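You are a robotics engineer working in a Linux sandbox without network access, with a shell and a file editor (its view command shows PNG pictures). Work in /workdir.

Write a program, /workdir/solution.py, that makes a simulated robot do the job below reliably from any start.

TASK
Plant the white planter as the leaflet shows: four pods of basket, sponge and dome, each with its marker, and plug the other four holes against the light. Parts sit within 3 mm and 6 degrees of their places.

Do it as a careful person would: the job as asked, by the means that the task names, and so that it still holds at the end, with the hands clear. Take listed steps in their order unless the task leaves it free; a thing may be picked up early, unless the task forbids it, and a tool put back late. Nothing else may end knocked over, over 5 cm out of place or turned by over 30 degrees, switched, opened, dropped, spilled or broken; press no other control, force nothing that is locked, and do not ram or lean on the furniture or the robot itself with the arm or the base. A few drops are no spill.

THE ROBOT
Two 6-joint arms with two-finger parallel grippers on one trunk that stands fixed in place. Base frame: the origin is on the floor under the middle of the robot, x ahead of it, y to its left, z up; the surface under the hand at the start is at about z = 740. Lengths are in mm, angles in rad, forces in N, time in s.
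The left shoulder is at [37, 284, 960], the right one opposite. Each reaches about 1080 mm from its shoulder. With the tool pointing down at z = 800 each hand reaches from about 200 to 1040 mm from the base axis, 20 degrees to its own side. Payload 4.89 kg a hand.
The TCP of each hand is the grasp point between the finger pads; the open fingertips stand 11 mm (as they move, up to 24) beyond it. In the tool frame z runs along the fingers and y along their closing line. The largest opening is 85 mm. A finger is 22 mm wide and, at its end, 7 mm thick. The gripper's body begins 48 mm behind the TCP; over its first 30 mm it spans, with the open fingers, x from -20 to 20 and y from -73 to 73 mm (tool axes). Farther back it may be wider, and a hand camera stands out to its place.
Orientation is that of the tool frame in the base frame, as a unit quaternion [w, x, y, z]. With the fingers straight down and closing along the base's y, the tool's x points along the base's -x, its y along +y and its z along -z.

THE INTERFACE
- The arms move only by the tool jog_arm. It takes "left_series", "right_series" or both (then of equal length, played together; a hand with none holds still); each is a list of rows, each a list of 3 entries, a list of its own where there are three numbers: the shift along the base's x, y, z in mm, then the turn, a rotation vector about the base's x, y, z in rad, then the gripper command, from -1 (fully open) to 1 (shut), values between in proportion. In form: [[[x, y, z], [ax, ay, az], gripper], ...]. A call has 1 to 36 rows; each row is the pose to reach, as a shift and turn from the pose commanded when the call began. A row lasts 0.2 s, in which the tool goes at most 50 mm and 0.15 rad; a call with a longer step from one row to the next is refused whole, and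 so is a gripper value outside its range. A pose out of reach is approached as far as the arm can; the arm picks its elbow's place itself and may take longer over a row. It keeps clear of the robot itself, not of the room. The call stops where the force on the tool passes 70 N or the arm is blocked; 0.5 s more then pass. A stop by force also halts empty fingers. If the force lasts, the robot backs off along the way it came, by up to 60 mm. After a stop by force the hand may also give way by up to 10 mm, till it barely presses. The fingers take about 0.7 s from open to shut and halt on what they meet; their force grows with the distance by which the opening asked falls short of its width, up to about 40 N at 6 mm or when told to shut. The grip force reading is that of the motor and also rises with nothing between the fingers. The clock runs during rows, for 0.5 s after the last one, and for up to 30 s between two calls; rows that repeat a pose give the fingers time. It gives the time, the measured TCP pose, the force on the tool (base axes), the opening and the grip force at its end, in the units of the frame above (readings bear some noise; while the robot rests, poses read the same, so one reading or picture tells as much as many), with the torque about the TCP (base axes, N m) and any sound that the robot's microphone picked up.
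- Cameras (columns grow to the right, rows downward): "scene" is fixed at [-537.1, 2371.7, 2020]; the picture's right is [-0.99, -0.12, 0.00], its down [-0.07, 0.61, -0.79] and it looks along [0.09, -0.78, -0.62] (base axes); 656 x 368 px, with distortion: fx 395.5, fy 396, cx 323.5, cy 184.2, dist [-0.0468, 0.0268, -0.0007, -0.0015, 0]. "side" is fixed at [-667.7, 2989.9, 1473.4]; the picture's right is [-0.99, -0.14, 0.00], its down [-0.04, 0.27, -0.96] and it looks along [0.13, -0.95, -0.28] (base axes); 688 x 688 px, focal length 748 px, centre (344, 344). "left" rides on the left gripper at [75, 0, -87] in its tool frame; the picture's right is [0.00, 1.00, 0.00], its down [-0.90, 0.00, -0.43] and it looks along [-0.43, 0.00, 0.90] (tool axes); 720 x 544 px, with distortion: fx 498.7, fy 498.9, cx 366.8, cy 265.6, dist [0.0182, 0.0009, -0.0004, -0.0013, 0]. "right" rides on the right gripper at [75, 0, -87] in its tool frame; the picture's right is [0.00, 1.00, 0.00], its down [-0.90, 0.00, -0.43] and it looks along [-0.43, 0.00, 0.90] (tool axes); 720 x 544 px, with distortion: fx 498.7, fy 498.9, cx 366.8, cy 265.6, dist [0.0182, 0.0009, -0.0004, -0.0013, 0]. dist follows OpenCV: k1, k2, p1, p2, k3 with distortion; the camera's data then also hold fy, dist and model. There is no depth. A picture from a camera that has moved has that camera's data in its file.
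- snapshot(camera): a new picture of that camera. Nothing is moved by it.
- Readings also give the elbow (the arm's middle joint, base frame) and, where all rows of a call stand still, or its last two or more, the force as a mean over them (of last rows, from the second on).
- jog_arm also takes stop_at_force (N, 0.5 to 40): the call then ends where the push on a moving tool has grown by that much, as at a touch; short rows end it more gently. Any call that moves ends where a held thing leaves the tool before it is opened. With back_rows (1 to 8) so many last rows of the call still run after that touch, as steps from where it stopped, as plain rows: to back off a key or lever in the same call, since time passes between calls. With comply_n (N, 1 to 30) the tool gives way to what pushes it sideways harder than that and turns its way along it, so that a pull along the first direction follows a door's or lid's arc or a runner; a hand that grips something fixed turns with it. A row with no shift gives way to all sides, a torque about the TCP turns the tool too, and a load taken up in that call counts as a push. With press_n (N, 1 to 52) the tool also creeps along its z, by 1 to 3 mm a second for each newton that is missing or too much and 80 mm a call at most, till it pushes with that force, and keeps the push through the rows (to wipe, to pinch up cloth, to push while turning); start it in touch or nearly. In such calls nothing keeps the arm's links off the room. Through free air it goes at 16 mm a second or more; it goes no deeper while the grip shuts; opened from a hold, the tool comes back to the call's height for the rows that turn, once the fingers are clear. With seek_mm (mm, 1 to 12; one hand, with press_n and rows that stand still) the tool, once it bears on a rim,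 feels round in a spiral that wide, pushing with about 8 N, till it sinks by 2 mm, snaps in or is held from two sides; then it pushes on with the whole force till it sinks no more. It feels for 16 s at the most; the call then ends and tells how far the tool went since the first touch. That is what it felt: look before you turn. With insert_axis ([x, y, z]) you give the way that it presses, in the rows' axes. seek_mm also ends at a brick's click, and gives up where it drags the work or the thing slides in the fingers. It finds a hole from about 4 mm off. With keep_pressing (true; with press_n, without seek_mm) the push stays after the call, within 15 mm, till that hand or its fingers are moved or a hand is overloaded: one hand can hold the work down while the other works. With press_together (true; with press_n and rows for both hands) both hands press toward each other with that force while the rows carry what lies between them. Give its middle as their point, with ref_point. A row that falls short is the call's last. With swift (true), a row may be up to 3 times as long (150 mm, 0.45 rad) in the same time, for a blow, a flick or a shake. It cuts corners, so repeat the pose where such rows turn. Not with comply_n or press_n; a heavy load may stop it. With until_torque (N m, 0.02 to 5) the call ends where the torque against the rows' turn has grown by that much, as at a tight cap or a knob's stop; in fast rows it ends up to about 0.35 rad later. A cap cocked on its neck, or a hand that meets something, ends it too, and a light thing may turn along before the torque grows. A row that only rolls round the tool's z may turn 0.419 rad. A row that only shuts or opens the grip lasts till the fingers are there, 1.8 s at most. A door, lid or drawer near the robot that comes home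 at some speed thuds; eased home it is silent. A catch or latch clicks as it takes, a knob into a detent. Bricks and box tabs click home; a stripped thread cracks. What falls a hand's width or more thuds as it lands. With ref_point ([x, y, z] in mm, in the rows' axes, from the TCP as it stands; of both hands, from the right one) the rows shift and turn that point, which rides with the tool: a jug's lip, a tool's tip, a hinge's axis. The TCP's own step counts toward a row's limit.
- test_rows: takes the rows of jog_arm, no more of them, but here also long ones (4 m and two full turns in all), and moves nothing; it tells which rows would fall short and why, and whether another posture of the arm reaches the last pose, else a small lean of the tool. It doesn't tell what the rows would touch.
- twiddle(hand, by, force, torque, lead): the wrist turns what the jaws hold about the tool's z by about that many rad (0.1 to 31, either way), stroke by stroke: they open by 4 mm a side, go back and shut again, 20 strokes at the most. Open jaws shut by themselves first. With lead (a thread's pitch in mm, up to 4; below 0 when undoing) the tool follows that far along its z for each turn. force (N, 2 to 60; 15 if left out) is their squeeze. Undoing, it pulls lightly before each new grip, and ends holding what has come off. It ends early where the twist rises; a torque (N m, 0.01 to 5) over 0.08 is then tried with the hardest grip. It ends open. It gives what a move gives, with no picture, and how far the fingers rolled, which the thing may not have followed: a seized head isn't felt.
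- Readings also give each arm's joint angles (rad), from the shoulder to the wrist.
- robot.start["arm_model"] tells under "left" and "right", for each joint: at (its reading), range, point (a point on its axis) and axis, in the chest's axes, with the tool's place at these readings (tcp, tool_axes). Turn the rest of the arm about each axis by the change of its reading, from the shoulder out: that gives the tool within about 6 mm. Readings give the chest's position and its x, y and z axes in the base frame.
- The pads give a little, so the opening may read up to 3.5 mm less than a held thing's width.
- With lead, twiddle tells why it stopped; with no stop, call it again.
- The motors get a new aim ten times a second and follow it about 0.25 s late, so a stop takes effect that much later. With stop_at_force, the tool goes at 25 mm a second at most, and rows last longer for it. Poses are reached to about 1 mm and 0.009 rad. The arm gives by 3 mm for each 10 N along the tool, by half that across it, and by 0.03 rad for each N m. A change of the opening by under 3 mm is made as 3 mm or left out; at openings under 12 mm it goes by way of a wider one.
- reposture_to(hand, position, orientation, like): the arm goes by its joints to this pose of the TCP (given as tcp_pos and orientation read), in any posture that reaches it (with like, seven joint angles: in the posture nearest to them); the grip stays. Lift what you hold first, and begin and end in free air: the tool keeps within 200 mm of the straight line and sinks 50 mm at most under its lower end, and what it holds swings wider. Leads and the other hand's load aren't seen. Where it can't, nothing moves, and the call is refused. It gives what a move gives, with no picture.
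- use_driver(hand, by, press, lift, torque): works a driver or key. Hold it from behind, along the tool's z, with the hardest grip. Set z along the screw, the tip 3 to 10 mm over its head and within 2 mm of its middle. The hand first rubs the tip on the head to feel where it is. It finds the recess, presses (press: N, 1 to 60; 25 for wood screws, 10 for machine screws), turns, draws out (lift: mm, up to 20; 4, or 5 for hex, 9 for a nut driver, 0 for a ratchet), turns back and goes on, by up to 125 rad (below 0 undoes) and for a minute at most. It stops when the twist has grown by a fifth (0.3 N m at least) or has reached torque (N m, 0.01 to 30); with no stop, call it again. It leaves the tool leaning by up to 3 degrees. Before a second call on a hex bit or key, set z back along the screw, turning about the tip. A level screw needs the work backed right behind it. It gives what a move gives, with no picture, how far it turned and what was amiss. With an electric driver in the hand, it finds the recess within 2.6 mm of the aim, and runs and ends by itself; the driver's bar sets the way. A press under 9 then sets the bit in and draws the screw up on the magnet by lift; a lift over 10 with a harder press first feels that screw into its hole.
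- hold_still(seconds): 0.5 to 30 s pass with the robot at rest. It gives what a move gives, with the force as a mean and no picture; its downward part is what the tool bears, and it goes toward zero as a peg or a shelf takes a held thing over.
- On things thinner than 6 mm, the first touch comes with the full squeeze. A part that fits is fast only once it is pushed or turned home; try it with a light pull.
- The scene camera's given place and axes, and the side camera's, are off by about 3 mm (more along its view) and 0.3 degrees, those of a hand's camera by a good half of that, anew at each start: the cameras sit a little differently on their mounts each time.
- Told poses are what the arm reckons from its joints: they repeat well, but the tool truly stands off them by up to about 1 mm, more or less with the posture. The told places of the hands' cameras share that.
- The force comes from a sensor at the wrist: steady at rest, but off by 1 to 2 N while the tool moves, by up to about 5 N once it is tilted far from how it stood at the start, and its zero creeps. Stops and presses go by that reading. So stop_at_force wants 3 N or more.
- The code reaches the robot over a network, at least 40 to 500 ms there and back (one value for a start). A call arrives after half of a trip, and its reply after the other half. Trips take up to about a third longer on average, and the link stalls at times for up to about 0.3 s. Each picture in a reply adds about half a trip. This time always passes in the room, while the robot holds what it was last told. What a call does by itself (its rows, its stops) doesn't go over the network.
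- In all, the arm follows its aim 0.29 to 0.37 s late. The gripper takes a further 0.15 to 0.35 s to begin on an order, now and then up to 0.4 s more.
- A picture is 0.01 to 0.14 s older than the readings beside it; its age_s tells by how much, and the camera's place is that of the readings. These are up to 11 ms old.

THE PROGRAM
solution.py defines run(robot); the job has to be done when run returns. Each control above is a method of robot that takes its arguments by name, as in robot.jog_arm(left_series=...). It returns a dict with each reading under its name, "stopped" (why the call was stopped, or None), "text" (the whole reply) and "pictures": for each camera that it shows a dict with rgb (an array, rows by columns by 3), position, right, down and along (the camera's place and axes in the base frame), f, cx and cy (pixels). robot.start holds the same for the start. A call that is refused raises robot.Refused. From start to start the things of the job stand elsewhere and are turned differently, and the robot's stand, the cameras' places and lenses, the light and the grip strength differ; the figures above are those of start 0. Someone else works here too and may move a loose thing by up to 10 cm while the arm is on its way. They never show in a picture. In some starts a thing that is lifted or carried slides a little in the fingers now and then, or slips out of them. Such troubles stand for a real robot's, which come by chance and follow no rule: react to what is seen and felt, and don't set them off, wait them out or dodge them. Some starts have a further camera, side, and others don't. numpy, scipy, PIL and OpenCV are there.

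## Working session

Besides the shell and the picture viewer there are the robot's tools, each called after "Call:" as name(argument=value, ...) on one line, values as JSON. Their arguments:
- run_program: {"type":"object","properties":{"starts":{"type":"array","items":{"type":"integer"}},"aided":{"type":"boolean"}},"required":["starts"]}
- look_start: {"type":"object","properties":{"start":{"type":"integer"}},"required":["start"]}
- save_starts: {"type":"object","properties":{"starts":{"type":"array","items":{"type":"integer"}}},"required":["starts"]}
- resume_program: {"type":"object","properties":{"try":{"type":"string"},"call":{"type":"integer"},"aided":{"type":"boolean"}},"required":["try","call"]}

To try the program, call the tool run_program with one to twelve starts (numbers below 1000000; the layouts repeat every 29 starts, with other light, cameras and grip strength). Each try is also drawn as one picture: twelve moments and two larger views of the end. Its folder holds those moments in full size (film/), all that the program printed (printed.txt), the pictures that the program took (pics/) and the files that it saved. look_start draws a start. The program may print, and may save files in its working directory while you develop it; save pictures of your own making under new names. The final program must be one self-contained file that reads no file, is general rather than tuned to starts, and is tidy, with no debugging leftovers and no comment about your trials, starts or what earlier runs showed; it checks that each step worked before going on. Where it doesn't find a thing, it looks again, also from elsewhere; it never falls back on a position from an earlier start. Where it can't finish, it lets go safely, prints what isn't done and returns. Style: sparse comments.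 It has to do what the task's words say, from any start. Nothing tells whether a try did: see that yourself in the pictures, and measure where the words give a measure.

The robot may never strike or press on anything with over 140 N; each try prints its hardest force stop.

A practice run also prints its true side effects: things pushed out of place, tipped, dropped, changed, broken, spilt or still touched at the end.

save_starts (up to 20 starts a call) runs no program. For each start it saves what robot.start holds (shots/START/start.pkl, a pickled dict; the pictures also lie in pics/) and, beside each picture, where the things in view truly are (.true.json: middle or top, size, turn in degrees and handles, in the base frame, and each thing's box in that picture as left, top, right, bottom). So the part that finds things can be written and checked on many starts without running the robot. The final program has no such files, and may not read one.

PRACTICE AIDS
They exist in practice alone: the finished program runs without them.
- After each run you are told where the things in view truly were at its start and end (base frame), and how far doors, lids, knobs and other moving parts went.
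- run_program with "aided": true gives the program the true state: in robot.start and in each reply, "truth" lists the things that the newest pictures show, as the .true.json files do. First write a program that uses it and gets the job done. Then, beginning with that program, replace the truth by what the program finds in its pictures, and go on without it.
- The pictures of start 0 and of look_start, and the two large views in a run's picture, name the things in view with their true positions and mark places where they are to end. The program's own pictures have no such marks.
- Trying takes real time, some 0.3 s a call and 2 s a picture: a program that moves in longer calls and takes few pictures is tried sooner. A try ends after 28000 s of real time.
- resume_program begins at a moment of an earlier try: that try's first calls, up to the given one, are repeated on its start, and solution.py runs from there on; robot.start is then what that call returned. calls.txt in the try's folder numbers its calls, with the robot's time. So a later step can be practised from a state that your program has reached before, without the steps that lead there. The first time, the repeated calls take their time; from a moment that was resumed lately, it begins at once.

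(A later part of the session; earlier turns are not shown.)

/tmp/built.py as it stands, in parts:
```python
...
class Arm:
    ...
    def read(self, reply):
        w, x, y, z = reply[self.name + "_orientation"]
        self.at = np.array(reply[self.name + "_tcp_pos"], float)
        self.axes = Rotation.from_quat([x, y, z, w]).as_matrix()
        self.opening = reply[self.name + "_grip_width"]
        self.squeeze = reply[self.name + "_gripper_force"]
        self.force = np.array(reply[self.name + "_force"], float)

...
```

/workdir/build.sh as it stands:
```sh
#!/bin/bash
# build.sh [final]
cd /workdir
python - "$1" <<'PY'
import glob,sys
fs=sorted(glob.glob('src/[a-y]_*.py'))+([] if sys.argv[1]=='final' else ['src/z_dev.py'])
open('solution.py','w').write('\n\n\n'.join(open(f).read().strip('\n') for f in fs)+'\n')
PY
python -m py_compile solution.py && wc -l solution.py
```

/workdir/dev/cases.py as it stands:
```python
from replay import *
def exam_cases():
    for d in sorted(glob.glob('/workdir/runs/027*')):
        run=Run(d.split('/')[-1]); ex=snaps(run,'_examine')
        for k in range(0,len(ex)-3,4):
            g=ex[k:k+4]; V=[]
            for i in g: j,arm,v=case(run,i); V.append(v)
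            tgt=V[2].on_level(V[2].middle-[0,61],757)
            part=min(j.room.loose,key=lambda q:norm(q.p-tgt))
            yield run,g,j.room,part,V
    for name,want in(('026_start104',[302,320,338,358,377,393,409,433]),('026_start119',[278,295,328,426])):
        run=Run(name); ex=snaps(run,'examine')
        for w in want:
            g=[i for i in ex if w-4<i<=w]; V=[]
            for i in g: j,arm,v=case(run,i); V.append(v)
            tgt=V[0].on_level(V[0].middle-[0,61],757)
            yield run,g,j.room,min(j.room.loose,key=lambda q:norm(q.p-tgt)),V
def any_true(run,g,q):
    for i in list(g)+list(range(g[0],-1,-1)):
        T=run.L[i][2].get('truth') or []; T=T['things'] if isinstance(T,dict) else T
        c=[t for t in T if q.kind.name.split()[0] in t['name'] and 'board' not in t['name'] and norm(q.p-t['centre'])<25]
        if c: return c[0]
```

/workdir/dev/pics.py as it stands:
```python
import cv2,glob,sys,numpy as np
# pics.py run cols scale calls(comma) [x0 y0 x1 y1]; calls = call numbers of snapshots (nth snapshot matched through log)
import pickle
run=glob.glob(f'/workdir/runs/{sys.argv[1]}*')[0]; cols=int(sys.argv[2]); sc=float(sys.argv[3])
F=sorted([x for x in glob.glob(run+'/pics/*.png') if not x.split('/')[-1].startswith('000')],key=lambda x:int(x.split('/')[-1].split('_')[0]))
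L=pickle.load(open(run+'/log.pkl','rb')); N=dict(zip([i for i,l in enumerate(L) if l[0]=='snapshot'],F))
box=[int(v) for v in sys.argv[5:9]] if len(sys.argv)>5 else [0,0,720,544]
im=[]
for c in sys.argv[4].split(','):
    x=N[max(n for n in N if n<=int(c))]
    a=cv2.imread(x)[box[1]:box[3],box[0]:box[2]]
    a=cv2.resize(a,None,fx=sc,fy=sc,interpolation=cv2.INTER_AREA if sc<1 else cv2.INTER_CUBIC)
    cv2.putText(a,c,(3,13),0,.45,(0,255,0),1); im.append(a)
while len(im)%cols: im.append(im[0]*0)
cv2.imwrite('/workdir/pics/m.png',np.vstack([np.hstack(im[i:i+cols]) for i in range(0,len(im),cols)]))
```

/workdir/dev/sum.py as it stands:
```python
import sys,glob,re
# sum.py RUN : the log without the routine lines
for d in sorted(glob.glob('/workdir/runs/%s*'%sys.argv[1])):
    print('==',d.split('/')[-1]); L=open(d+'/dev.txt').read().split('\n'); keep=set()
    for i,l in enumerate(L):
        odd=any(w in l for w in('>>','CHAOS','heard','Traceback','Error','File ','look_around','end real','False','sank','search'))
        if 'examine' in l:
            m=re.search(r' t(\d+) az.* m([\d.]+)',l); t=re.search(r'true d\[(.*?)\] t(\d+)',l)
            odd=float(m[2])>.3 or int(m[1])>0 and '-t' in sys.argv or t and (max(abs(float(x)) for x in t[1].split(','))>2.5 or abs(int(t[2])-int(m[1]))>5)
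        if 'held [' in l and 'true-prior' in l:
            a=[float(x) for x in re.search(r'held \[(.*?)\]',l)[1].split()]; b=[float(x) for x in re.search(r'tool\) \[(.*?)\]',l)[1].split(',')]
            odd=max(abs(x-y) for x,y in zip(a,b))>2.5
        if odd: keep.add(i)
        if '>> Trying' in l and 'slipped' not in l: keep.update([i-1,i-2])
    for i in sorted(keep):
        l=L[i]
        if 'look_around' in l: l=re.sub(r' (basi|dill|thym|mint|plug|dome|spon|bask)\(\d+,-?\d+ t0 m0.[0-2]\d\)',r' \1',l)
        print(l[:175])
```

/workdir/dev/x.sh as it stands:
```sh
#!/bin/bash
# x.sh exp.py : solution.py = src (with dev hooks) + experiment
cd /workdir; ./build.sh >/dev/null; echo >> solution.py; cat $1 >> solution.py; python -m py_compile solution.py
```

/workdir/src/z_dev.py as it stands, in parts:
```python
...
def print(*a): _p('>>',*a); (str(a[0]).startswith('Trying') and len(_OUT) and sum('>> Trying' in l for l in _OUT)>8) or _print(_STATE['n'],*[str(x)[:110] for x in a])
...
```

```bash
cd /workdir
python dev/sum.py 028_start105 | grep -v "look_around.*s  *\(basi\|dill\|thym\|mint\|plug\|dome\|spon\|bask\| \)*$" | cut -c1-150 | head -70
```

```text
== 028_start105
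[69 163] CHAOS drop basket [646. 250. 914.]
[70 165]    heard:  thud
[71 167] >> Trying again: the basket slipped out of the fingers
[78 181] look_around left [646. 251. 914.] 8s basi(499,-384 t1 m0.22) dill(572,-384 t0 m0.31) thym mint dome(638,-188 t21 m0.13) dome plug plug plug d
[95 219] CHAOS drop basket [575. -21. 896.]
[96 224]    heard:  thud
[97 226] >> Trying again: the basket slipped out of the fingers
[104 240] look_around left [575. -21. 897.] 8s basi(499,-384 t1 m0.22) dill(572,-384 t0 m0.31) thym mint dome(638,-188 t21 m0.13) dome plug plug plug 
[170 412] look_around left [602.  76. 832.] 9s basi(499,-384 t1 m0.22) dill(572,-384 t0 m0.31) thym mint dome(638,-188 t21 m0.13) dome plug plug plug 
[178 433] look_around right [608. -64. 832.] 9s basi(499,-384 t1 m0.22) dill(572,-384 t0 m0.31) thym mint dome(638,-188 t21 m0.13) dome plug plug plug
[189 462] look_around left [716. 101. 740.] 12s basi(499,-384 t1 m0.22) dill(572,-384 t0 m0.31) thym mint dome(638,-188 t21 m0.13) dome plug plug plug
[198 485] look_around right [495. -89. 740.] 10s basi(499,-384 t1 m0.22) dill(572,-384 t0 m0.31) thym mint dome(638,-188 t21 m0.13) dome plug plug plu
[206 505] look_around left [486.  90. 740.] 8s basi(499,-384 t1 m0.22) dill(572,-384 t0 m0.31) thym mint dome(638,-188 t21 m0.13) dome plug plug plug 
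[216 532] look_around right [724. -79. 740.] 11s basi(499,-384 t1 m0.22) dill(572,-384 t0 m0.31) thym mint dome(638,-188 t21 m0.13) dome plug plug plu
[222 546] look_around right [488. -88. 740.] 8s basi(499,-384 t1 m0.22) dill(572,-384 t0 m0.31) thym mint dome(638,-188 t21 m0.13) dome plug plug plug
[230 567] look_around left [488. 102. 740.] 8s basi(499,-384 t1 m0.22) dill(572,-384 t0 m0.31) thym mint dome(638,-188 t21 m0.13) dome plug plug plug 
[237 582] look_around left [597. 200. 740.] 8s basi(499,-384 t1 m0.22) dill(572,-384 t0 m0.31) thym mint dome(638,-188 t21 m0.13) dome plug plug plug 
[244 597] look_around right [ 614. -189.  740.] 7s basi(499,-384 t1 m0.22) dill(572,-384 t0 m0.31) thym mint dome(638,-188 t21 m0.13) dome plug plug p
[251 612] look_around right [ 678. -278.  740.] 8s basi(499,-384 t1 m0.22) dill(572,-384 t0 m0.31) thym mint dome(638,-188 t21 m0.13) dome plug plug p
[260 633] look_around left [678. 292. 740.] 8s basi(499,-384 t1 m0.22) dill(572,-384 t0 m0.31) thym mint dome(638,-188 t21 m0.13) dome plug plug plug 
[268 653] look_around right [ 488. -278.  740.] 8s basi(499,-384 t1 m0.22) dill(572,-384 t0 m0.31) thym mint dome(638,-188 t21 m0.13) dome plug plug p
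[276 672] look_around left [488. 292. 740.] 8s basi(499,-384 t1 m0.22) dill(572,-384 t0 m0.31) thym mint dome(638,-188 t21 m0.13) dome plug plug plug 
[283 688] look_around left [868. 292. 740.] 8s basi(499,-384 t1 m0.22) dill(572,-384 t0 m0.31) thym mint dome(638,-188 t21 m0.13) dome plug plug plug 
[291 710] look_around right [ 678. -468.  740.] 9s basi(499,-384 t1 m0.22) dill(572,-384 t0 m0.31) thym mint dome(638,-188 t21 m0.13) dome plug plug p
[300 735] look_around left [678. 482. 740.] 8s basi(499,-384 t1 m0.22) dill(572,-384 t0 m0.31) thym mint dome(638,-188 t21 m0.13) dome plug plug plug 
[307 752] look_around right [ 488. -468.  740.] 7s basi(499,-384 t1 m0.22) dill(572,-384 t0 m0.31) thym mint dome(638,-188 t21 m0.13) dome plug plug p
[315 770] look_around left [488. 482. 740.] 8s basi(499,-384 t1 m0.22) dill(572,-384 t0 m0.31) thym mint dome(638,-188 t21 m0.13) dome plug plug plug 
[324 795] look_around right [ 868. -468.  740.] 10s basi(499,-384 t1 m0.22) dill(572,-384 t0 m0.31) thym mint dome(638,-188 t21 m0.13) dome plug plug 
[332 818] look_around left [868. 482. 740.] 8s basi(499,-384 t1 m0.22) dill(572,-384 t0 m0.31) thym mint dome(638,-188 t21 m0.13) dome plug plug plug 
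[338 831] look_around left [602.  76. 832.] 7s basi(499,-384 t1 m0.22) dill(572,-384 t0 m0.31) thym mint dome(638,-188 t21 m0.13) dome plug plug plug 
[346 852] look_around right [608. -64. 832.] 8s basi(499,-384 t1 m0.22) dill(572,-384 t0 m0.31) thym mint dome(638,-188 t21 m0.13) dome plug plug plug
[357 881] look_around left [716. 101. 740.] 10s basi(499,-384 t1 m0.22) dill(572,-384 t0 m0.31) thym mint dome(638,-188 t21 m0.13) dome plug plug plug
[366 904] look_around right [495. -89. 740.] 7s basi(499,-384 t1 m0.22) dill(572,-384 t0 m0.31) thym mint dome(638,-188 t21 m0.13) dome plug plug plug
[374 924] look_around left [486.  90. 740.] 8s basi(499,-384 t1 m0.22) dill(572,-384 t0 m0.31) thym mint dome(638,-188 t21 m0.13) dome plug plug plug 
[384 952] look_around right [724. -79. 740.] 10s basi(499,-384 t1 m0.22) dill(572,-384 t0 m0.31) thym mint dome(638,-188 t21 m0.13) dome plug plug plu
[390 966] look_around right [488. -88. 740.] 8s basi(499,-384 t1 m0.22) dill(572,-384 t0 m0.31) thym mint dome(638,-188 t21 m0.13) dome plug plug plug
[398 987] look_around left [488. 102. 740.] 7s basi(499,-384 t1 m0.22) dill(572,-384 t0 m0.31) thym mint dome(638,-188 t21 m0.13) dome plug plug plug 
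[405 1002] look_around left [597. 200. 740.] 7s basi(499,-384 t1 m0.22) dill(572,-384 t0 m0.31) thym mint dome(638,-188 t21 m0.13) dome plug plug plug
[412 1016] look_around right [ 614. -189.  740.] 7s basi(499,-384 t1 m0.22) dill(572,-384 t0 m0.31) thym mint dome(638,-188 t21 m0.13) dome plug plug 
[419 1031] look_around right [ 678. -278.  740.] 8s basi(499,-384 t1 m0.22) dill(572,-384 t0 m0.31) thym mint dome(638,-188 t21 m0.13) dome plug plug 
[428 1053] look_around left [678. 292. 740.] 7s basi(499,-384 t1 m0.22) dill(572,-384 t0 m0.31) thym mint dome(638,-188 t21 m0.13) dome plug plug plug
[436 1073] look_around right [ 488. -278.  740.] 7s basi(499,-384 t1 m0.22) dill(572,-384 t0 m0.31) thym mint dome(638,-188 t21 m0.13) dome plug plug 
[444 1092] look_around left [488. 292. 740.] 7s basi(499,-384 t1 m0.22) dill(572,-384 t0 m0.31) thym mint dome(638,-188 t21 m0.13) dome plug plug plug
[451 1108] look_around left [868. 292. 740.] 7s basi(499,-384 t1 m0.22) dill(572,-384 t0 m0.31) thym mint dome(638,-188 t21 m0.13) dome plug plug plug
[459 1130] look_around right [ 678. -468.  740.] 8s basi(499,-384 t1 m0.22) dill(572,-384 t0 m0.31) thym mint dome(638,-188 t21 m0.13) dome plug plug 
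[468 1155] look_around left [678. 482. 740.] 8s basi(499,-384 t1 m0.22) dill(572,-384 t0 m0.31) thym mint dome(638,-188 t21 m0.13) dome plug plug plug
[475 1173] look_around right [ 488. -468.  740.] 7s basi(499,-384 t1 m0.22) dill(572,-384 t0 m0.31) thym mint dome(638,-188 t21 m0.13) dome plug plug 
[483 1190] look_around left [488. 482. 740.] 8s basi(499,-384 t1 m0.22) dill(572,-384 t0 m0.31) thym mint dome(638,-188 t21 m0.13) dome plug plug plug
[492 1215] look_around right [ 868. -468.  740.] 10s basi(499,-384 t1 m0.22) dill(572,-384 t0 m0.31) thym mint dome(638,-188 t21 m0.13) dome plug plug
[500 1239] look_around left [868. 482. 740.] 7s basi(499,-384 t1 m0.22) dill(572,-384 t0 m0.31) thym mint dome(638,-188 t21 m0.13) dome plug plug plug
[518 1282] CHAOS drop sponge [568. 123. 874.]
[520 1287] >> Trying again: the sponge slipped out of the fingers
[527 1302] look_around left [568. 123. 874.] 7s basi(499,-384 t1 m0.22) dill(572,-384 t0 m0.31) thym mint dome(638,-188 t21 m0.13) dome plug plug plug
[540 1333] CHAOS drop sponge [568. 123. 880.]
[541 1336]    heard:  thud
[542 1338] >> Trying again: the sponge slipped out of the fingers
[549 1352] look_around left [568. 123. 880.] 7s basi(499,-384 t1 m0.22) dill(572,-384 t0 m0.31) thym mint dome(638,-188 t21 m0.13) dome plug plug plug
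[578 1412] deck [-0.07 -0.18 -0.04] 45
[580 1417]    stopped: stopped in row 9 (left hand): the force on the tool changed by as much
[581 1419] >> Trying again: the sponge did not go into its hole
[595 1451] look_around left [716. 325. 768.] 7s basi(499,-384 t1 m0.22) dill(572,-384 t0 m0.31) thym mint dome(638,-188 t21 m0.13) dome plug plug plug
[624 1512] deck [ 0.1  -0.06 -0.01] 48
[626 1517]    stopped: stopped in row 8 (left hand): the force on the tool changed by as much
[627 1519] >> Trying again: the sponge did not go into its hole
[641 1551] look_around left [518. 400. 759.] 7s basi(499,-384 t1 m0.22) dill(572,-384 t0 m0.31) thym mint dome(638,-188 t21 m0.13) dome plug plug plug
[690 1670] deck [ 0.1   0.03 -0.03] 52
[692 1675]    stopped: stopped in row 9 (left hand): the force on the tool changed by as much
[693 1677] >> Trying again: the sponge did not go into its hole
[695 1685] release sponge [593.5, 500.5, 760.8] t0 az120 m0.00 F [-1.7, -2.1, 0.4] w23.1
```

```bash
cd /workdir && python - <<'EOF'
s=open('dev/sum.py').read()
i=s.index("    for i in sorted(keep):")
s=s[:i]+'''    known=set(); idle=0; last=None
    for i,l in enumerate(L):
        if 'look_around' in l or ' scan ' in l:
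            now=set(re.findall(r'\\w+\\(-?\\d+,-?\\d+ t\\d+ m[\\d.-]+\\)',l)); new=[q for q in now if q not in known and not any(q[:4]==k[:4] and abs(int(re.findall(r'-?\\d+',q)[0])-int(re.findall(r'-?\\d+',k)[0]))<4 and abs(int(re.findall(r'-?\\d+',q)[1])-int(re.findall(r'-?\\d+',k)[1]))<4 for k in known)]; known=now
            if ' scan ' in l: continue
            if not new: idle+=1; continue
            l=l[:l.index(']',l.index('look_around'))+1]+' NEW '+' '.join(new)
        if i in keep and 'heard:  thud' not in l and 'slipped' not in l or 'slipped' in l and not any('CHAOS' in m for m in L[i-4:i]):
            if idle: print('   (%d looks, nothing new)'%idle); idle=0
            print(re.sub(r'stopped in row \\d+ \\(\\w+ hand\\): ','',l)[:150])
'''
open('dev/sum.py','w').write(s)
EOF
python dev/sum.py 028_start105 | sed -n '1,200p' | awk 'NR<5 || NR>14' | head -75; python dev/pics.py 028_start105 4 0.5 100,102,104,523,545,547,549,578
```

```text
== 028_start105
[69 163] CHAOS drop basket [646. 250. 914.]
   (1 looks, nothing new)
[95 219] CHAOS drop basket [575. -21. 896.]
[626 1517]    stopped: the force on the tool changed by as much
[627 1519] >> Trying again: the sponge did not go into its hole
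   (1 looks, nothing new)
[690 1670] deck [ 0.1   0.03 -0.03] 52
[692 1675]    stopped: the force on the tool changed by as much
[693 1677] >> Trying again: the sponge did not go into its hole
[695 1685] release sponge [593.5, 500.5, 760.8] t0 az120 m0.00 F [-1.7, -2.1, 0.4] w23.1
[697 1688] >> Trying again: there is no free way for the arm
[729 1757] deck [0.01 0.03 0.02] 54
[731 1762]    stopped: the force on the tool changed by as much
[732 1764] >> Trying again: the sponge did not go into its hole
[746 1796] look_around left [655. 386. 747.] NEW spon(593,500 t0 m0.00) spon(693,399 t0 m0.00)
[775 1859] deck [ 0.15 -0.08 -0.04] 41
[777 1864]    stopped: the force on the tool changed by as much
[778 1866] >> Trying again: the sponge did not go into its hole
[792 1898] look_around left [693. 400. 760.] NEW spon(667,399 t0 m0.00)
[821 1958] deck [ 0.14 -0.03 -0.02] 47
[823 1963]    stopped: the force on the tool changed by as much
[824 1964] >> Trying again: the sponge did not go into its hole
   (1 looks, nothing new)
[867 2057] deck [ 0.31 -0.   -0.02] 37
[869 2062]    stopped: the force on the tool changed by as much
[870 2064] >> Trying again: the sponge did not go into its hole
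   (1 looks, nothing new)
[913 2157] deck [ 0.11  0.09 -0.02] 47
[915 2162]    stopped: the force on the tool changed by as much
[916 2163] >> Trying again: the sponge did not go into its hole
   (1 looks, nothing new)
[959 2258] deck [ 0.11 -0.12 -0.02] 44
[961 2263]    stopped: the force on the tool changed by as much
[962 2265] >> Trying again: the sponge did not go into its hole
   (1 looks, nothing new)
[1005 2359] deck [ 0.33  0.01 -0.05] 50
[1007 2364]    stopped: the force on the tool changed by as much
[1008 2365] >> Trying again: the sponge did not go into its hole
   (1 looks, nothing new)
[1052 2463] deck [ 0.24 -0.18 -0.02] 43
[1054 2468]    stopped: the force on the tool changed by as much
[1055 2470] >> Trying again: the sponge did not go into its hole
   (1 looks, nothing new)
[1105 2587] held [0. 0. 0.] rot0.0 | true-prior(tool) [0.5, -0.5, -0.3] t0/0
[1107 2591] deck [ 0.22  0.23 -0.04] 67
[1108 2594] >> Trying again: the arm stopped: fell short
[1109 2599] >> Trying again: the arm stopped: fell short
[1124 2631] look_around right [ 467. -177.  756.] NEW dome(492,-249 t0 m0.00)
[1138 2664] held [0. 0. 0.] rot0.0 | true-prior(tool) [0.7, -0.4, -0.0] t0/0
[1140 2668] deck [ 0.39 -0.01 -0.06] 61
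[1141 2671] >> Trying again: the arm stopped: fell short
[1142 2677] >> Trying again: the arm stopped: fell short
   (1 looks, nothing new)
[1175 2749] CHAOS drop dome [443. -84. 892.]
[1184 2769] look_around right [444. -84. 891.] NEW dome(470,-112 t0 m0.10)
[1196 2799] CHAOS drop dome [567. 123. 871.]
   (1 looks, nothing new)
[1217 2848] held [-0. -0.  0.] rot0.0 
[1219 2854] deck [ 0.54 -0.04 -0.06] 58
[1220 2856] >> Trying again: the arm stopped: fell short
[1221 2859] >> Trying again: the dome slipped out of the fingers
[1232 2881] look_around right [467.  -1. 865.] NEW dome(470,4 t0 m0.12) bask(399,-133 t127 m0.15)
[1244 2910] held [-0. -0. -0.] rot0.0 
[1246 2914] deck [ 0.61  0.15 -0.07] 58
[1247 2917] >> Trying again: the arm stopped: fell short
[1248 2921] >> Trying again: the arm stopped: fell short
[1263 2952] look_around right [471.   4. 756.] NEW dome(468,-25 t0 m0.00)
[1275 2980] held [-0. -0. -0.] rot0.0 
[1277 2984] deck [ 0.75  0.24 -0.08] 58
[1278 2987] >> Trying again: the arm stopped: fell short
[1279 2991] >> Trying again: the arm stopped: fell short
[1321 3090] CHAOS drop plug [ 646. -109.  884.]
[1329 3106] look_around right [ 646. -109.  884.] NEW spon(681,-170 t77 m0.48) plug(574,-20 t2 m0.09)
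[1338 3141] examine plug [575.0, -20.8, 845.1] t2 az152 m0.13 
```

View /workdir/pics/m.png

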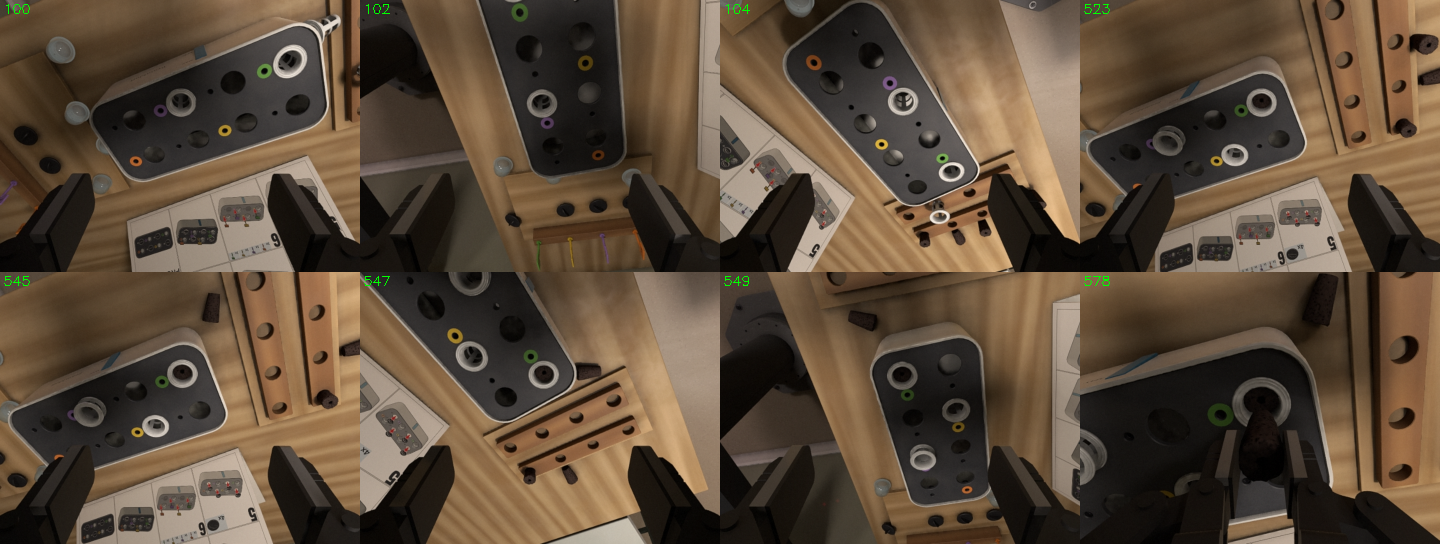

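```bash
cd /workdir; wc -l src/*; cat src/h_job.py
```

```text
   68 src/a_base.py
  161 src/b_arm.py
  130 src/c_view.py
  184 src/d_fixtures.py
  328 src/e_parts.py
  288 src/f_room.py
  242 src/g_plan.py
  407 src/h_job.py
   76 src/z_dev.py
 1884 total
# ---------------------------------------------------------------- the job

class Job:
    def __init__(self, robot):
        self.left, self.right = Arm(robot, "left"), Arm(robot, "right")
        self.arm, self.room, self.colours = self.left, None, {}
        self.attempts, self.unconfirmed = [], set()
        self.spot, self.planter_in_doubt = None, False

    # -------- moving and looking

    def use(self, arm):
        if arm is not self.arm:
            self.park()
        self.arm = arm

    def use_nearer(self, spot):
        self.use(self.left if spot[1] > self.room.planter[1] else self.right)

    def park(self):
        if norm(self.arm.p - self.arm.rest) > 20:
            self.go([(self.arm.rest, upright_tool())])

    def go(self, poses):
        """Moves to the first of these poses that there is a free way to."""
        for p, R in itertools.islice(poses, 12):
            way = route(self.room, self.arm, p, R)
            if way:
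                self.check(self.arm.play(way, settle=2))
                return p, R
        raise Setback("there is no free way for the arm")

    def check(self, stopped=None):
        arm = self.arm
        if arm.held is not None and not arm.grips():
            name, self.spot, arm.held = arm.held.kind.name, arm.carried(arm.at, arm.axes).p, None
            raise Setback(f"the {name} slipped out of the fingers")
        if stopped:
            raise Setback(f"the arm stopped: {stopped}")

    def view(self, target, tilt, distance, **wishes):
        arm = self.arm
        if clearance(self.room, arm, [(arm.p, arm.R)], 85, self.room.parts())[0] > 5:
            arm.asked = 85.0
        self.go(viewpoints(self.room, arm, np.array(target, float), tilt, distance, **wishes))
        arm.set_opening(85.0)
        return arm.look()

    def views(self, count, target, tilt, distance, parts):
        """Looks at the target from so many sides."""
        views = []
        for _ in range(count):
            views.append(self.view(target, tilt, distance, earlier=views, parts=parts))
        return views

    # -------- finding things

    def overview(self, arm, y):
        """Two looks from high above, for which nothing about the table need be known."""
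        views = []
        for x, tilt, distance in ((490, 5, 600), (780, 22, 640)):
            pose = arm.viewpoint(np.array([x, y, TABLE]), leaning(180, tilt), distance, above=8)
            arm.play(arm.way(arm.p, arm.R, *pose))
            views.append(arm.look())
        arm.play(arm.way(arm.p, arm.R, arm.rest, upright_tool()))
        return views

    def survey(self, shift):
        views = self.overview(self.right, shift - 280) + self.overview(self.left, 230 - shift)
        pose = find_planter(views)
        if pose is None:
            raise Setback("the planter was not found")
        self.room = Room(views, pose)
        for arm in (self.right, self.left):
            self.use(arm)
            self.calibrate()
            for view in views:
                view.mount(view.arm.mount_error)
            self.scan([view for view in views if view.arm is arm])

    def calibrate(self):
        """Fixes the planter's pose, and how the camera sits on the hand, from three sides."""
        room = self.room
        views = [self.view(room.deck_middle(), tilt, distance, azimuth=180 + side * self.arm.sign)
                 for side, tilt, distance in ((80, 18, 300), (0, 5, 280), (-80, 18, 300))]
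        pose = max((fit_planter(views, room.planter + [0, 0, flip]) for flip in (0, 180)), key=lambda fit: fit[1])[0]
        room.planter, count = fit_planter(views, pose, (4, 2.5, 2, 2), calibrate=True)
        if count < 200:
            raise Setback("the planter's holes were not found")
        self.colours = read_rings(views, room.planter)

    def scan(self, views):
        """Finds the board and the loose parts on the side of the arm at work."""
        room, side = self.room, self.arm.sign
        x, y, _ = room.boards[side][1]
        views = views + [self.view((x, y - 20 * side, TABLE + 20), tilt, 470, azimuth=180 + turned * side)
                         for turned, tilt in ((70, 24), (0, 22), (-70, 16))]
        room.find_board(views, side)
        room.find_parts(views, KINDS.values())
        room.align_marker_rack()

    def find_planter_again(self):
        room = self.room
        views = [self.view(room.deck_middle(), 15, 440, azimuth=azimuth) for azimuth in (140, 220)]
        pose = find_planter(views)
        if pose is not None:
            pose[2] += 180 * round((room.planter[2] - pose[2]) / 180)
            room.planter = pose
            room.refit_planter(views, (8, 4, 2.5, 2), doubt=20)

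    def look_around(self, spot, distance=340):
        """Looks for missing parts around the spot."""
        room = self.room
        spot = np.array([spot[0], spot[1], room.level(np.array(spot))])
        views = self.views(3, spot, 24, distance, ())
        room.find_parts(views, room.missing())
        if room.planter_distance(spot + (DECK - spot[2]) * Z) < 100:
            room.find_parts(views, room.missing(), high=True)

    def search(self, kind, start):
        """Looks over the deck and the whole table, from the start outward, till such a part turns up."""
        room = self.room
        (near, right, _), (far, left, _) = room.table.min(axis=0), room.table.max(axis=0)
        spots = grid(np.arange(near + 90, min(far, 1000), 190), np.arange(right + 130, min(left, 700), 190), TABLE)
        spots = [spot for spot in spots if room.leaflet_distance(spot + 20 * Z) > 20 and room.level(spot, 20) < DECK]
        spots += list(placed(grid([-70, 70], [0], DECK), room.planter))
        spots += list(placed(np.vstack([grid([-90, 90], [-115, 115], TABLE), grid([-195, 195], [0], TABLE)]),
                             room.planter))
        for spot in sorted(spots, key=lambda spot: norm((spot - start)[:2])):
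            with contextlib.suppress(Setback):
                self.use_nearer(spot)
                self.look_around(spot, 300)
            if room.loose_of(kind):
                return

    def examine(self, part):
        """The part's pose from close by; one that isn't upright is looked at till two fits agree."""
        room, views, images = self.room, [], []
        others, found = room.parts(but=part), part
        for tilt in (45, 45, 8, 50):
            views.append(self.view(part.p, tilt, 200, earlier=views, parts=others))
            images.append(room.evidence(views[-1], part.kind, others, room.on_deck(part)))
            if len(views) > 1:
                before, found = found, room.fit_closely(views, images, part)
                agreed = norm(found.p - before.p) < 4 and angle(found.axis, before.axis) < 12
                if agreed and found.misfit < 0.25 and (found.tilt < 1 or len(views) > 2):
                    break
        room.loose.remove(part)
        if found.misfit > 0.45:
            room.decoys.append(part)
            raise Setback(f"the {part.kind.name} is no longer where it was")
        room.loose.append(found)
        return found

    # -------- taking a part

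    def take(self, part, plan):
        arm, room, grip, R = self.arm, self.room, plan.grip, plan.R
        wedged = not grip.asks
        if wedged:
            arm.set_gap(plan.opening)
        else:
            arm.set_opening(plan.opening)
        self.go([(plan.p - 40 * R[:, 2], R)])
        view = arm.look()
        patch = [Patch(view, room.evidence(view, part.kind, room.parts(but=part), room.on_deck(part)), part, 128)]
        seen = fit_outline(patch, part, np.eye(6)[:2], (2, 1.2, 0.8, 0.8), stiffness=1.0)
        if misfit(patch, seen) > 0.7 or norm(seen.p - part.p) > 5:
            raise Setback(f"the {part.kind.name} is no longer where it was")

        p = plan.p + seen.p - part.p
        self.check(arm.home_in(p - 20 * R[:, 2], R, 8))
        if arm.home_in(p, R, 2 if wedged else 3.5, stop_at_force=8 if wedged else 5):
            if norm(arm.at - p) > 6:
                raise Setback(f"the fingers met something on the way to the {part.kind.name}")
            arm.slide(0.4 * Z, 1)
        for ask in grip.asks:
            arm.set_opening(ask)
            if arm.squeeze > 0.55:
                break
        if not arm.grips() or abs(arm.opening - grip.width) > 7:
            raise Setback(f"the {part.kind.name} was not gripped")
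        room.loose.remove(part)
        arm.held = in_hand(seen, arm.at, arm.axes)
        arm.held.p[1] = -grip.height * arm.held.axis[1]
        self.check(arm.play([(arm.p + rise * Z, arm.R) for rise in np.cumsum([1, 2, 3, 4, 5, 6, 8, 10, 10, 6])]))

    def measure_held(self, view, grip):
        """Where the part now sits between the fingers; if it slides, it slides downward."""
        room, (at, axes) = self.room, view.tool
        part = self.arm.carried(at, axes)
        image = room.evidence(view, part.kind, room.parts())
        if part.kind.hue:
            image = np.maximum(image, ramp(np.hypot(view.paler, view.green), 0.18, 0.36))
        patch, swing = [Patch(view, image, part, 160)], axes[:, 1] / 25
        moves = np.array([[*Z, 0, 0, 0], [*np.cross(axes[:, 1], Z), 0, 0, 0], [*axes[:, 1], 0, 0, 0],
                          [*np.cross(swing, -grip.height * part.axis), *swing]])
        found = fit_outline(patch, part, moves, (2.5, 2, 2, 1.2, 0.8, 0.6),
                            stiffness=np.array([0.05, 20, 3, 2 if part.kind.hue else 10]))
        slid = norm(found.p - part.p) > 2.5 or angle(found.axis, part.axis) > 2
        return in_hand(found if slid and misfit(patch, found) < misfit(patch, part) - 0.02 else part, at, axes)

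    # -------- putting it down

    def let_go(self, opening):
        arm = self.arm
        arm.held = None
        arm.set_opening(opening)
        arm.slide(-45 * arm.R[:, 2], 12)

    def lower(self, kind, p, R, entry):
        """Lowers the held part into its hole, feeling for it if need be; tells whether it went in."""
        arm = self.arm
        self.check(arm.home_in(p + (entry + 2) * Z, R, 6, settle=2))
        arm.home_in(p - 1.5 * bool(kind.plate) * Z, R, np.clip(entry / 10, 1.5, 4), stop_at_force=4)
        self.check()
        if arm.at[2] - p[2] < (2.5 if kind is PLUG else 0.4 * entry):
            return True
        if not kind.plate:
            return False
        felt = arm.play([(arm.p, arm.R)], settle=2, press_n=8, seek_mm=4, insert_axis=[0, 0, -1])
        self.check()
        return "sank" in (felt or "") and arm.at[2] - p[2] < 12

    def insert(self, grip, sites):
        """Sets the held part in one of the sites; False if that can't be done with this grip."""
        arm, room, kind = self.arm, self.room, self.arm.held.kind
        for _ in range(3):
            placing = plan_placing(room, arm, arm.held, grip, sites, room.parts())
            if placing:
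                self.go(inspection_poses(room, arm, placing.p, placing.R))
                arm.held = self.measure_held(arm.look(), grip)
                placing = plan_placing(room, arm, arm.held, grip, sites, room.parts())
            if not placing:
                return False
            _, site, p, R = placing
            entry = RIM + kind.half - arm.carried(p, R).p[2]
            self.go([(p + (entry + 20) * Z, R)])

            before = room.seated(kind, site).p
            self.planter_in_doubt = True
            if room.refit_planter([arm.look()], (4, 2.5, 2), doubt=1) < 20:
                raise Setback("the planter is no longer where it was")
            p = p + room.seated(kind, site).p - before
            if self.lower(kind, p, R, entry):
                self.planter_in_doubt = False
                if kind.plate and not grip.flat:
                    room.loose.append(room.seated(kind, site))
                else:
                    room.set.add((kind.name, site))
                self.let_go(release_opening(grip))
                return True
            self.check(arm.slide((p[2] + entry + 20 - arm.p[2]) * Z, 8))
        raise Setback(f"the {kind.name} did not go into its hole")

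    def lay_down(self):
        """Puts the held part on a free spot, from where it can be taken afresh."""
        arm, room = self.arm, self.room
        p, R = self.go((p + 25 * Z, R) for p, R in resting_poses(room, arm, len(self.attempts)))
        arm.home_in(p - 26 * Z, R, 3, stop_at_force=4)
        room.loose.append(arm.carried(arm.at, arm.axes))
        self.let_go(arm.opening + 14)

    def free_hand(self):
        arm = self.arm
        if arm.held is not None and arm.grips():
            self.lay_down()
        elif clearance(self.room, arm, [(arm.p, arm.R)], arm.opening, self.room.parts())[0] < 15:
            self.let_go(min(max(arm.asked, arm.opening + 10), 85))
        arm.held = None

    def recover(self):
        """Empties the hand and looks at what may have changed."""
        self.free_hand()
        spot, self.spot = self.spot, None
        if self.planter_in_doubt:
            self.planter_in_doubt = False
            self.find_planter_again()
        if spot is not None and self.room.missing():
            self.look_around(spot)

    # -------- the steps

    def tries_on(self, part):
        return sum(kind is part.kind and norm(spot - part.p) < 25 for kind, spot in self.attempts)

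    def bring(self, kind, sites):
        room = self.room
        part = min(room.loose_of(kind),
                   key=lambda part: 3 * self.tries_on(part) - 8 * room.on_deck(part) + part.tilt / 60 + part.p[0] / 1000)
        tries, self.spot = self.tries_on(part), part.p
        self.attempts.append((kind, part.p))
        self.use_nearer(part.p if tries < 2 or tries % 2 or abs(part.p[1]) > 280 else 2 * room.deck_middle() - part.p)
        part = self.examine(part)
        site = room.site_of(part, sites)
        if site is None:
            plan = plan_grasp(room, self.arm, part, sites, tries)
            if plan is None:
                raise Setback(f"there is no way to take the {kind.name}")
            self.take(part, plan)
            if plan.site is None or not self.insert(plan.grip, sites):
                self.lay_down()
        else:
            room.loose.remove(part)
            room.set.add((kind.name, site))
        self.spot = None

    def fill(self, kind, sites):
        room, troubled, searches = self.room, False, 0
        for _ in range(2 * len(sites) + 10):
            empty = [site for site in sites if (kind.name, site) not in room.set]
            if not empty:
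                break
            try:
                last_seen = room.deck_middle() if self.spot is None else self.spot
                if troubled:
                    self.recover()
                troubled = False
                if room.loose_of(kind):
                    self.bring(kind, empty)
                elif searches < 2:
                    self.search(kind, last_seen)
                    searches += not room.loose_of(kind)
            except Setback as setback:
                print("Trying again:", setback)
                troubled = True
        with contextlib.suppress(Setback):
            self.free_hand()

    def inspect(self, kinds):
        """Checks the parts that are set; those found out of place count as loose again. Tells whether there are any."""
        room, amiss = self.room, False
        views = [self.view(room.deck_middle(), 38, 340, azimuth=azimuth) for azimuth in (135, 225)]
        room.refit_planter(views, (4, 2.5, 2), doubt=1)
        for name, site in sorted(room.set):
            kind, seat = KINDS[name], room.seated(KINDS[name], site).p * [1, 1, 0] + DECK * Z
            if kind not in kinds or room.in_place(views, kind, site):
                continue
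            others = [part for part in room.parts() if norm((part.p - seat)[:2]) > 5]
            if room.in_place(self.views(2, seat, 20 if kind is SPONGE else 42, 200, others), kind, site):
                continue
            room.set.remove((name, site))
            known = len(room.loose_of(kind))
            try:
                self.look_around(seat, 240)
            finally:
                if len(room.loose_of(kind)) == known:
                    room.set.add((name, site))
                    self.unconfirmed.add((name, site))
            amiss |= (name, site) not in room.set
        return amiss

    def sites(self, kind):
        """The places for this kind of part."""
        if kind.hue:
            return [self.colours[kind.name]]
        return [site for site in range(8) if (site in self.colours.values()) != (kind is PLUG)]

    def step(self, kinds, checked):
        for _ in range(3):
            for kind in kinds:
                under = {SPONGE.name: BASKET, DOME.name: SPONGE}.get(kind.name)
                self.fill(kind, [site for site in self.sites(kind) if not under or (under.name, site) in self.room.set])
            try:
                if not self.inspect(checked):
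                    return
            except Setback as setback:
                print("Looking again:", setback)
            kinds = checked

    def plant(self):
        for shift in (0, 110, 200):
            try:
                self.survey(shift)
                break
            except Setback as setback:
                print("Looking again:", setback)
                self.colours = {}
                self.park_blindly()
        if not self.colours:
            print("Not done: nothing is planted, as the planter was not made out")
            return
        for kind in (BASKET, SPONGE, DOME, PLUG):
            self.step([kind], [kind])
        self.step(MARKERS, [DOME, PLUG, *MARKERS])
        self.finish()

    def park_blindly(self):
        arm = self.arm
        arm.slide(max(arm.rest[2] - arm.p[2], 0) * Z, 30)
        arm.play(arm.way(arm.p, arm.R, arm.rest, upright_tool()))

    def finish(self):
        try:
            self.park()
        except Setback:
            self.park_blindly()
        for kind in KINDS.values():
            for site in self.sites(kind):
                if (kind.name, site) not in self.room.set:
                    print(f"Not done: the {kind.name} at hole {site + 1}")
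                elif (kind.name, site) in self.unconfirmed:
                    print(f"Set but not confirmed: the {kind.name} at hole {site + 1}")


def run(robot):
    Job(robot).plant()
```

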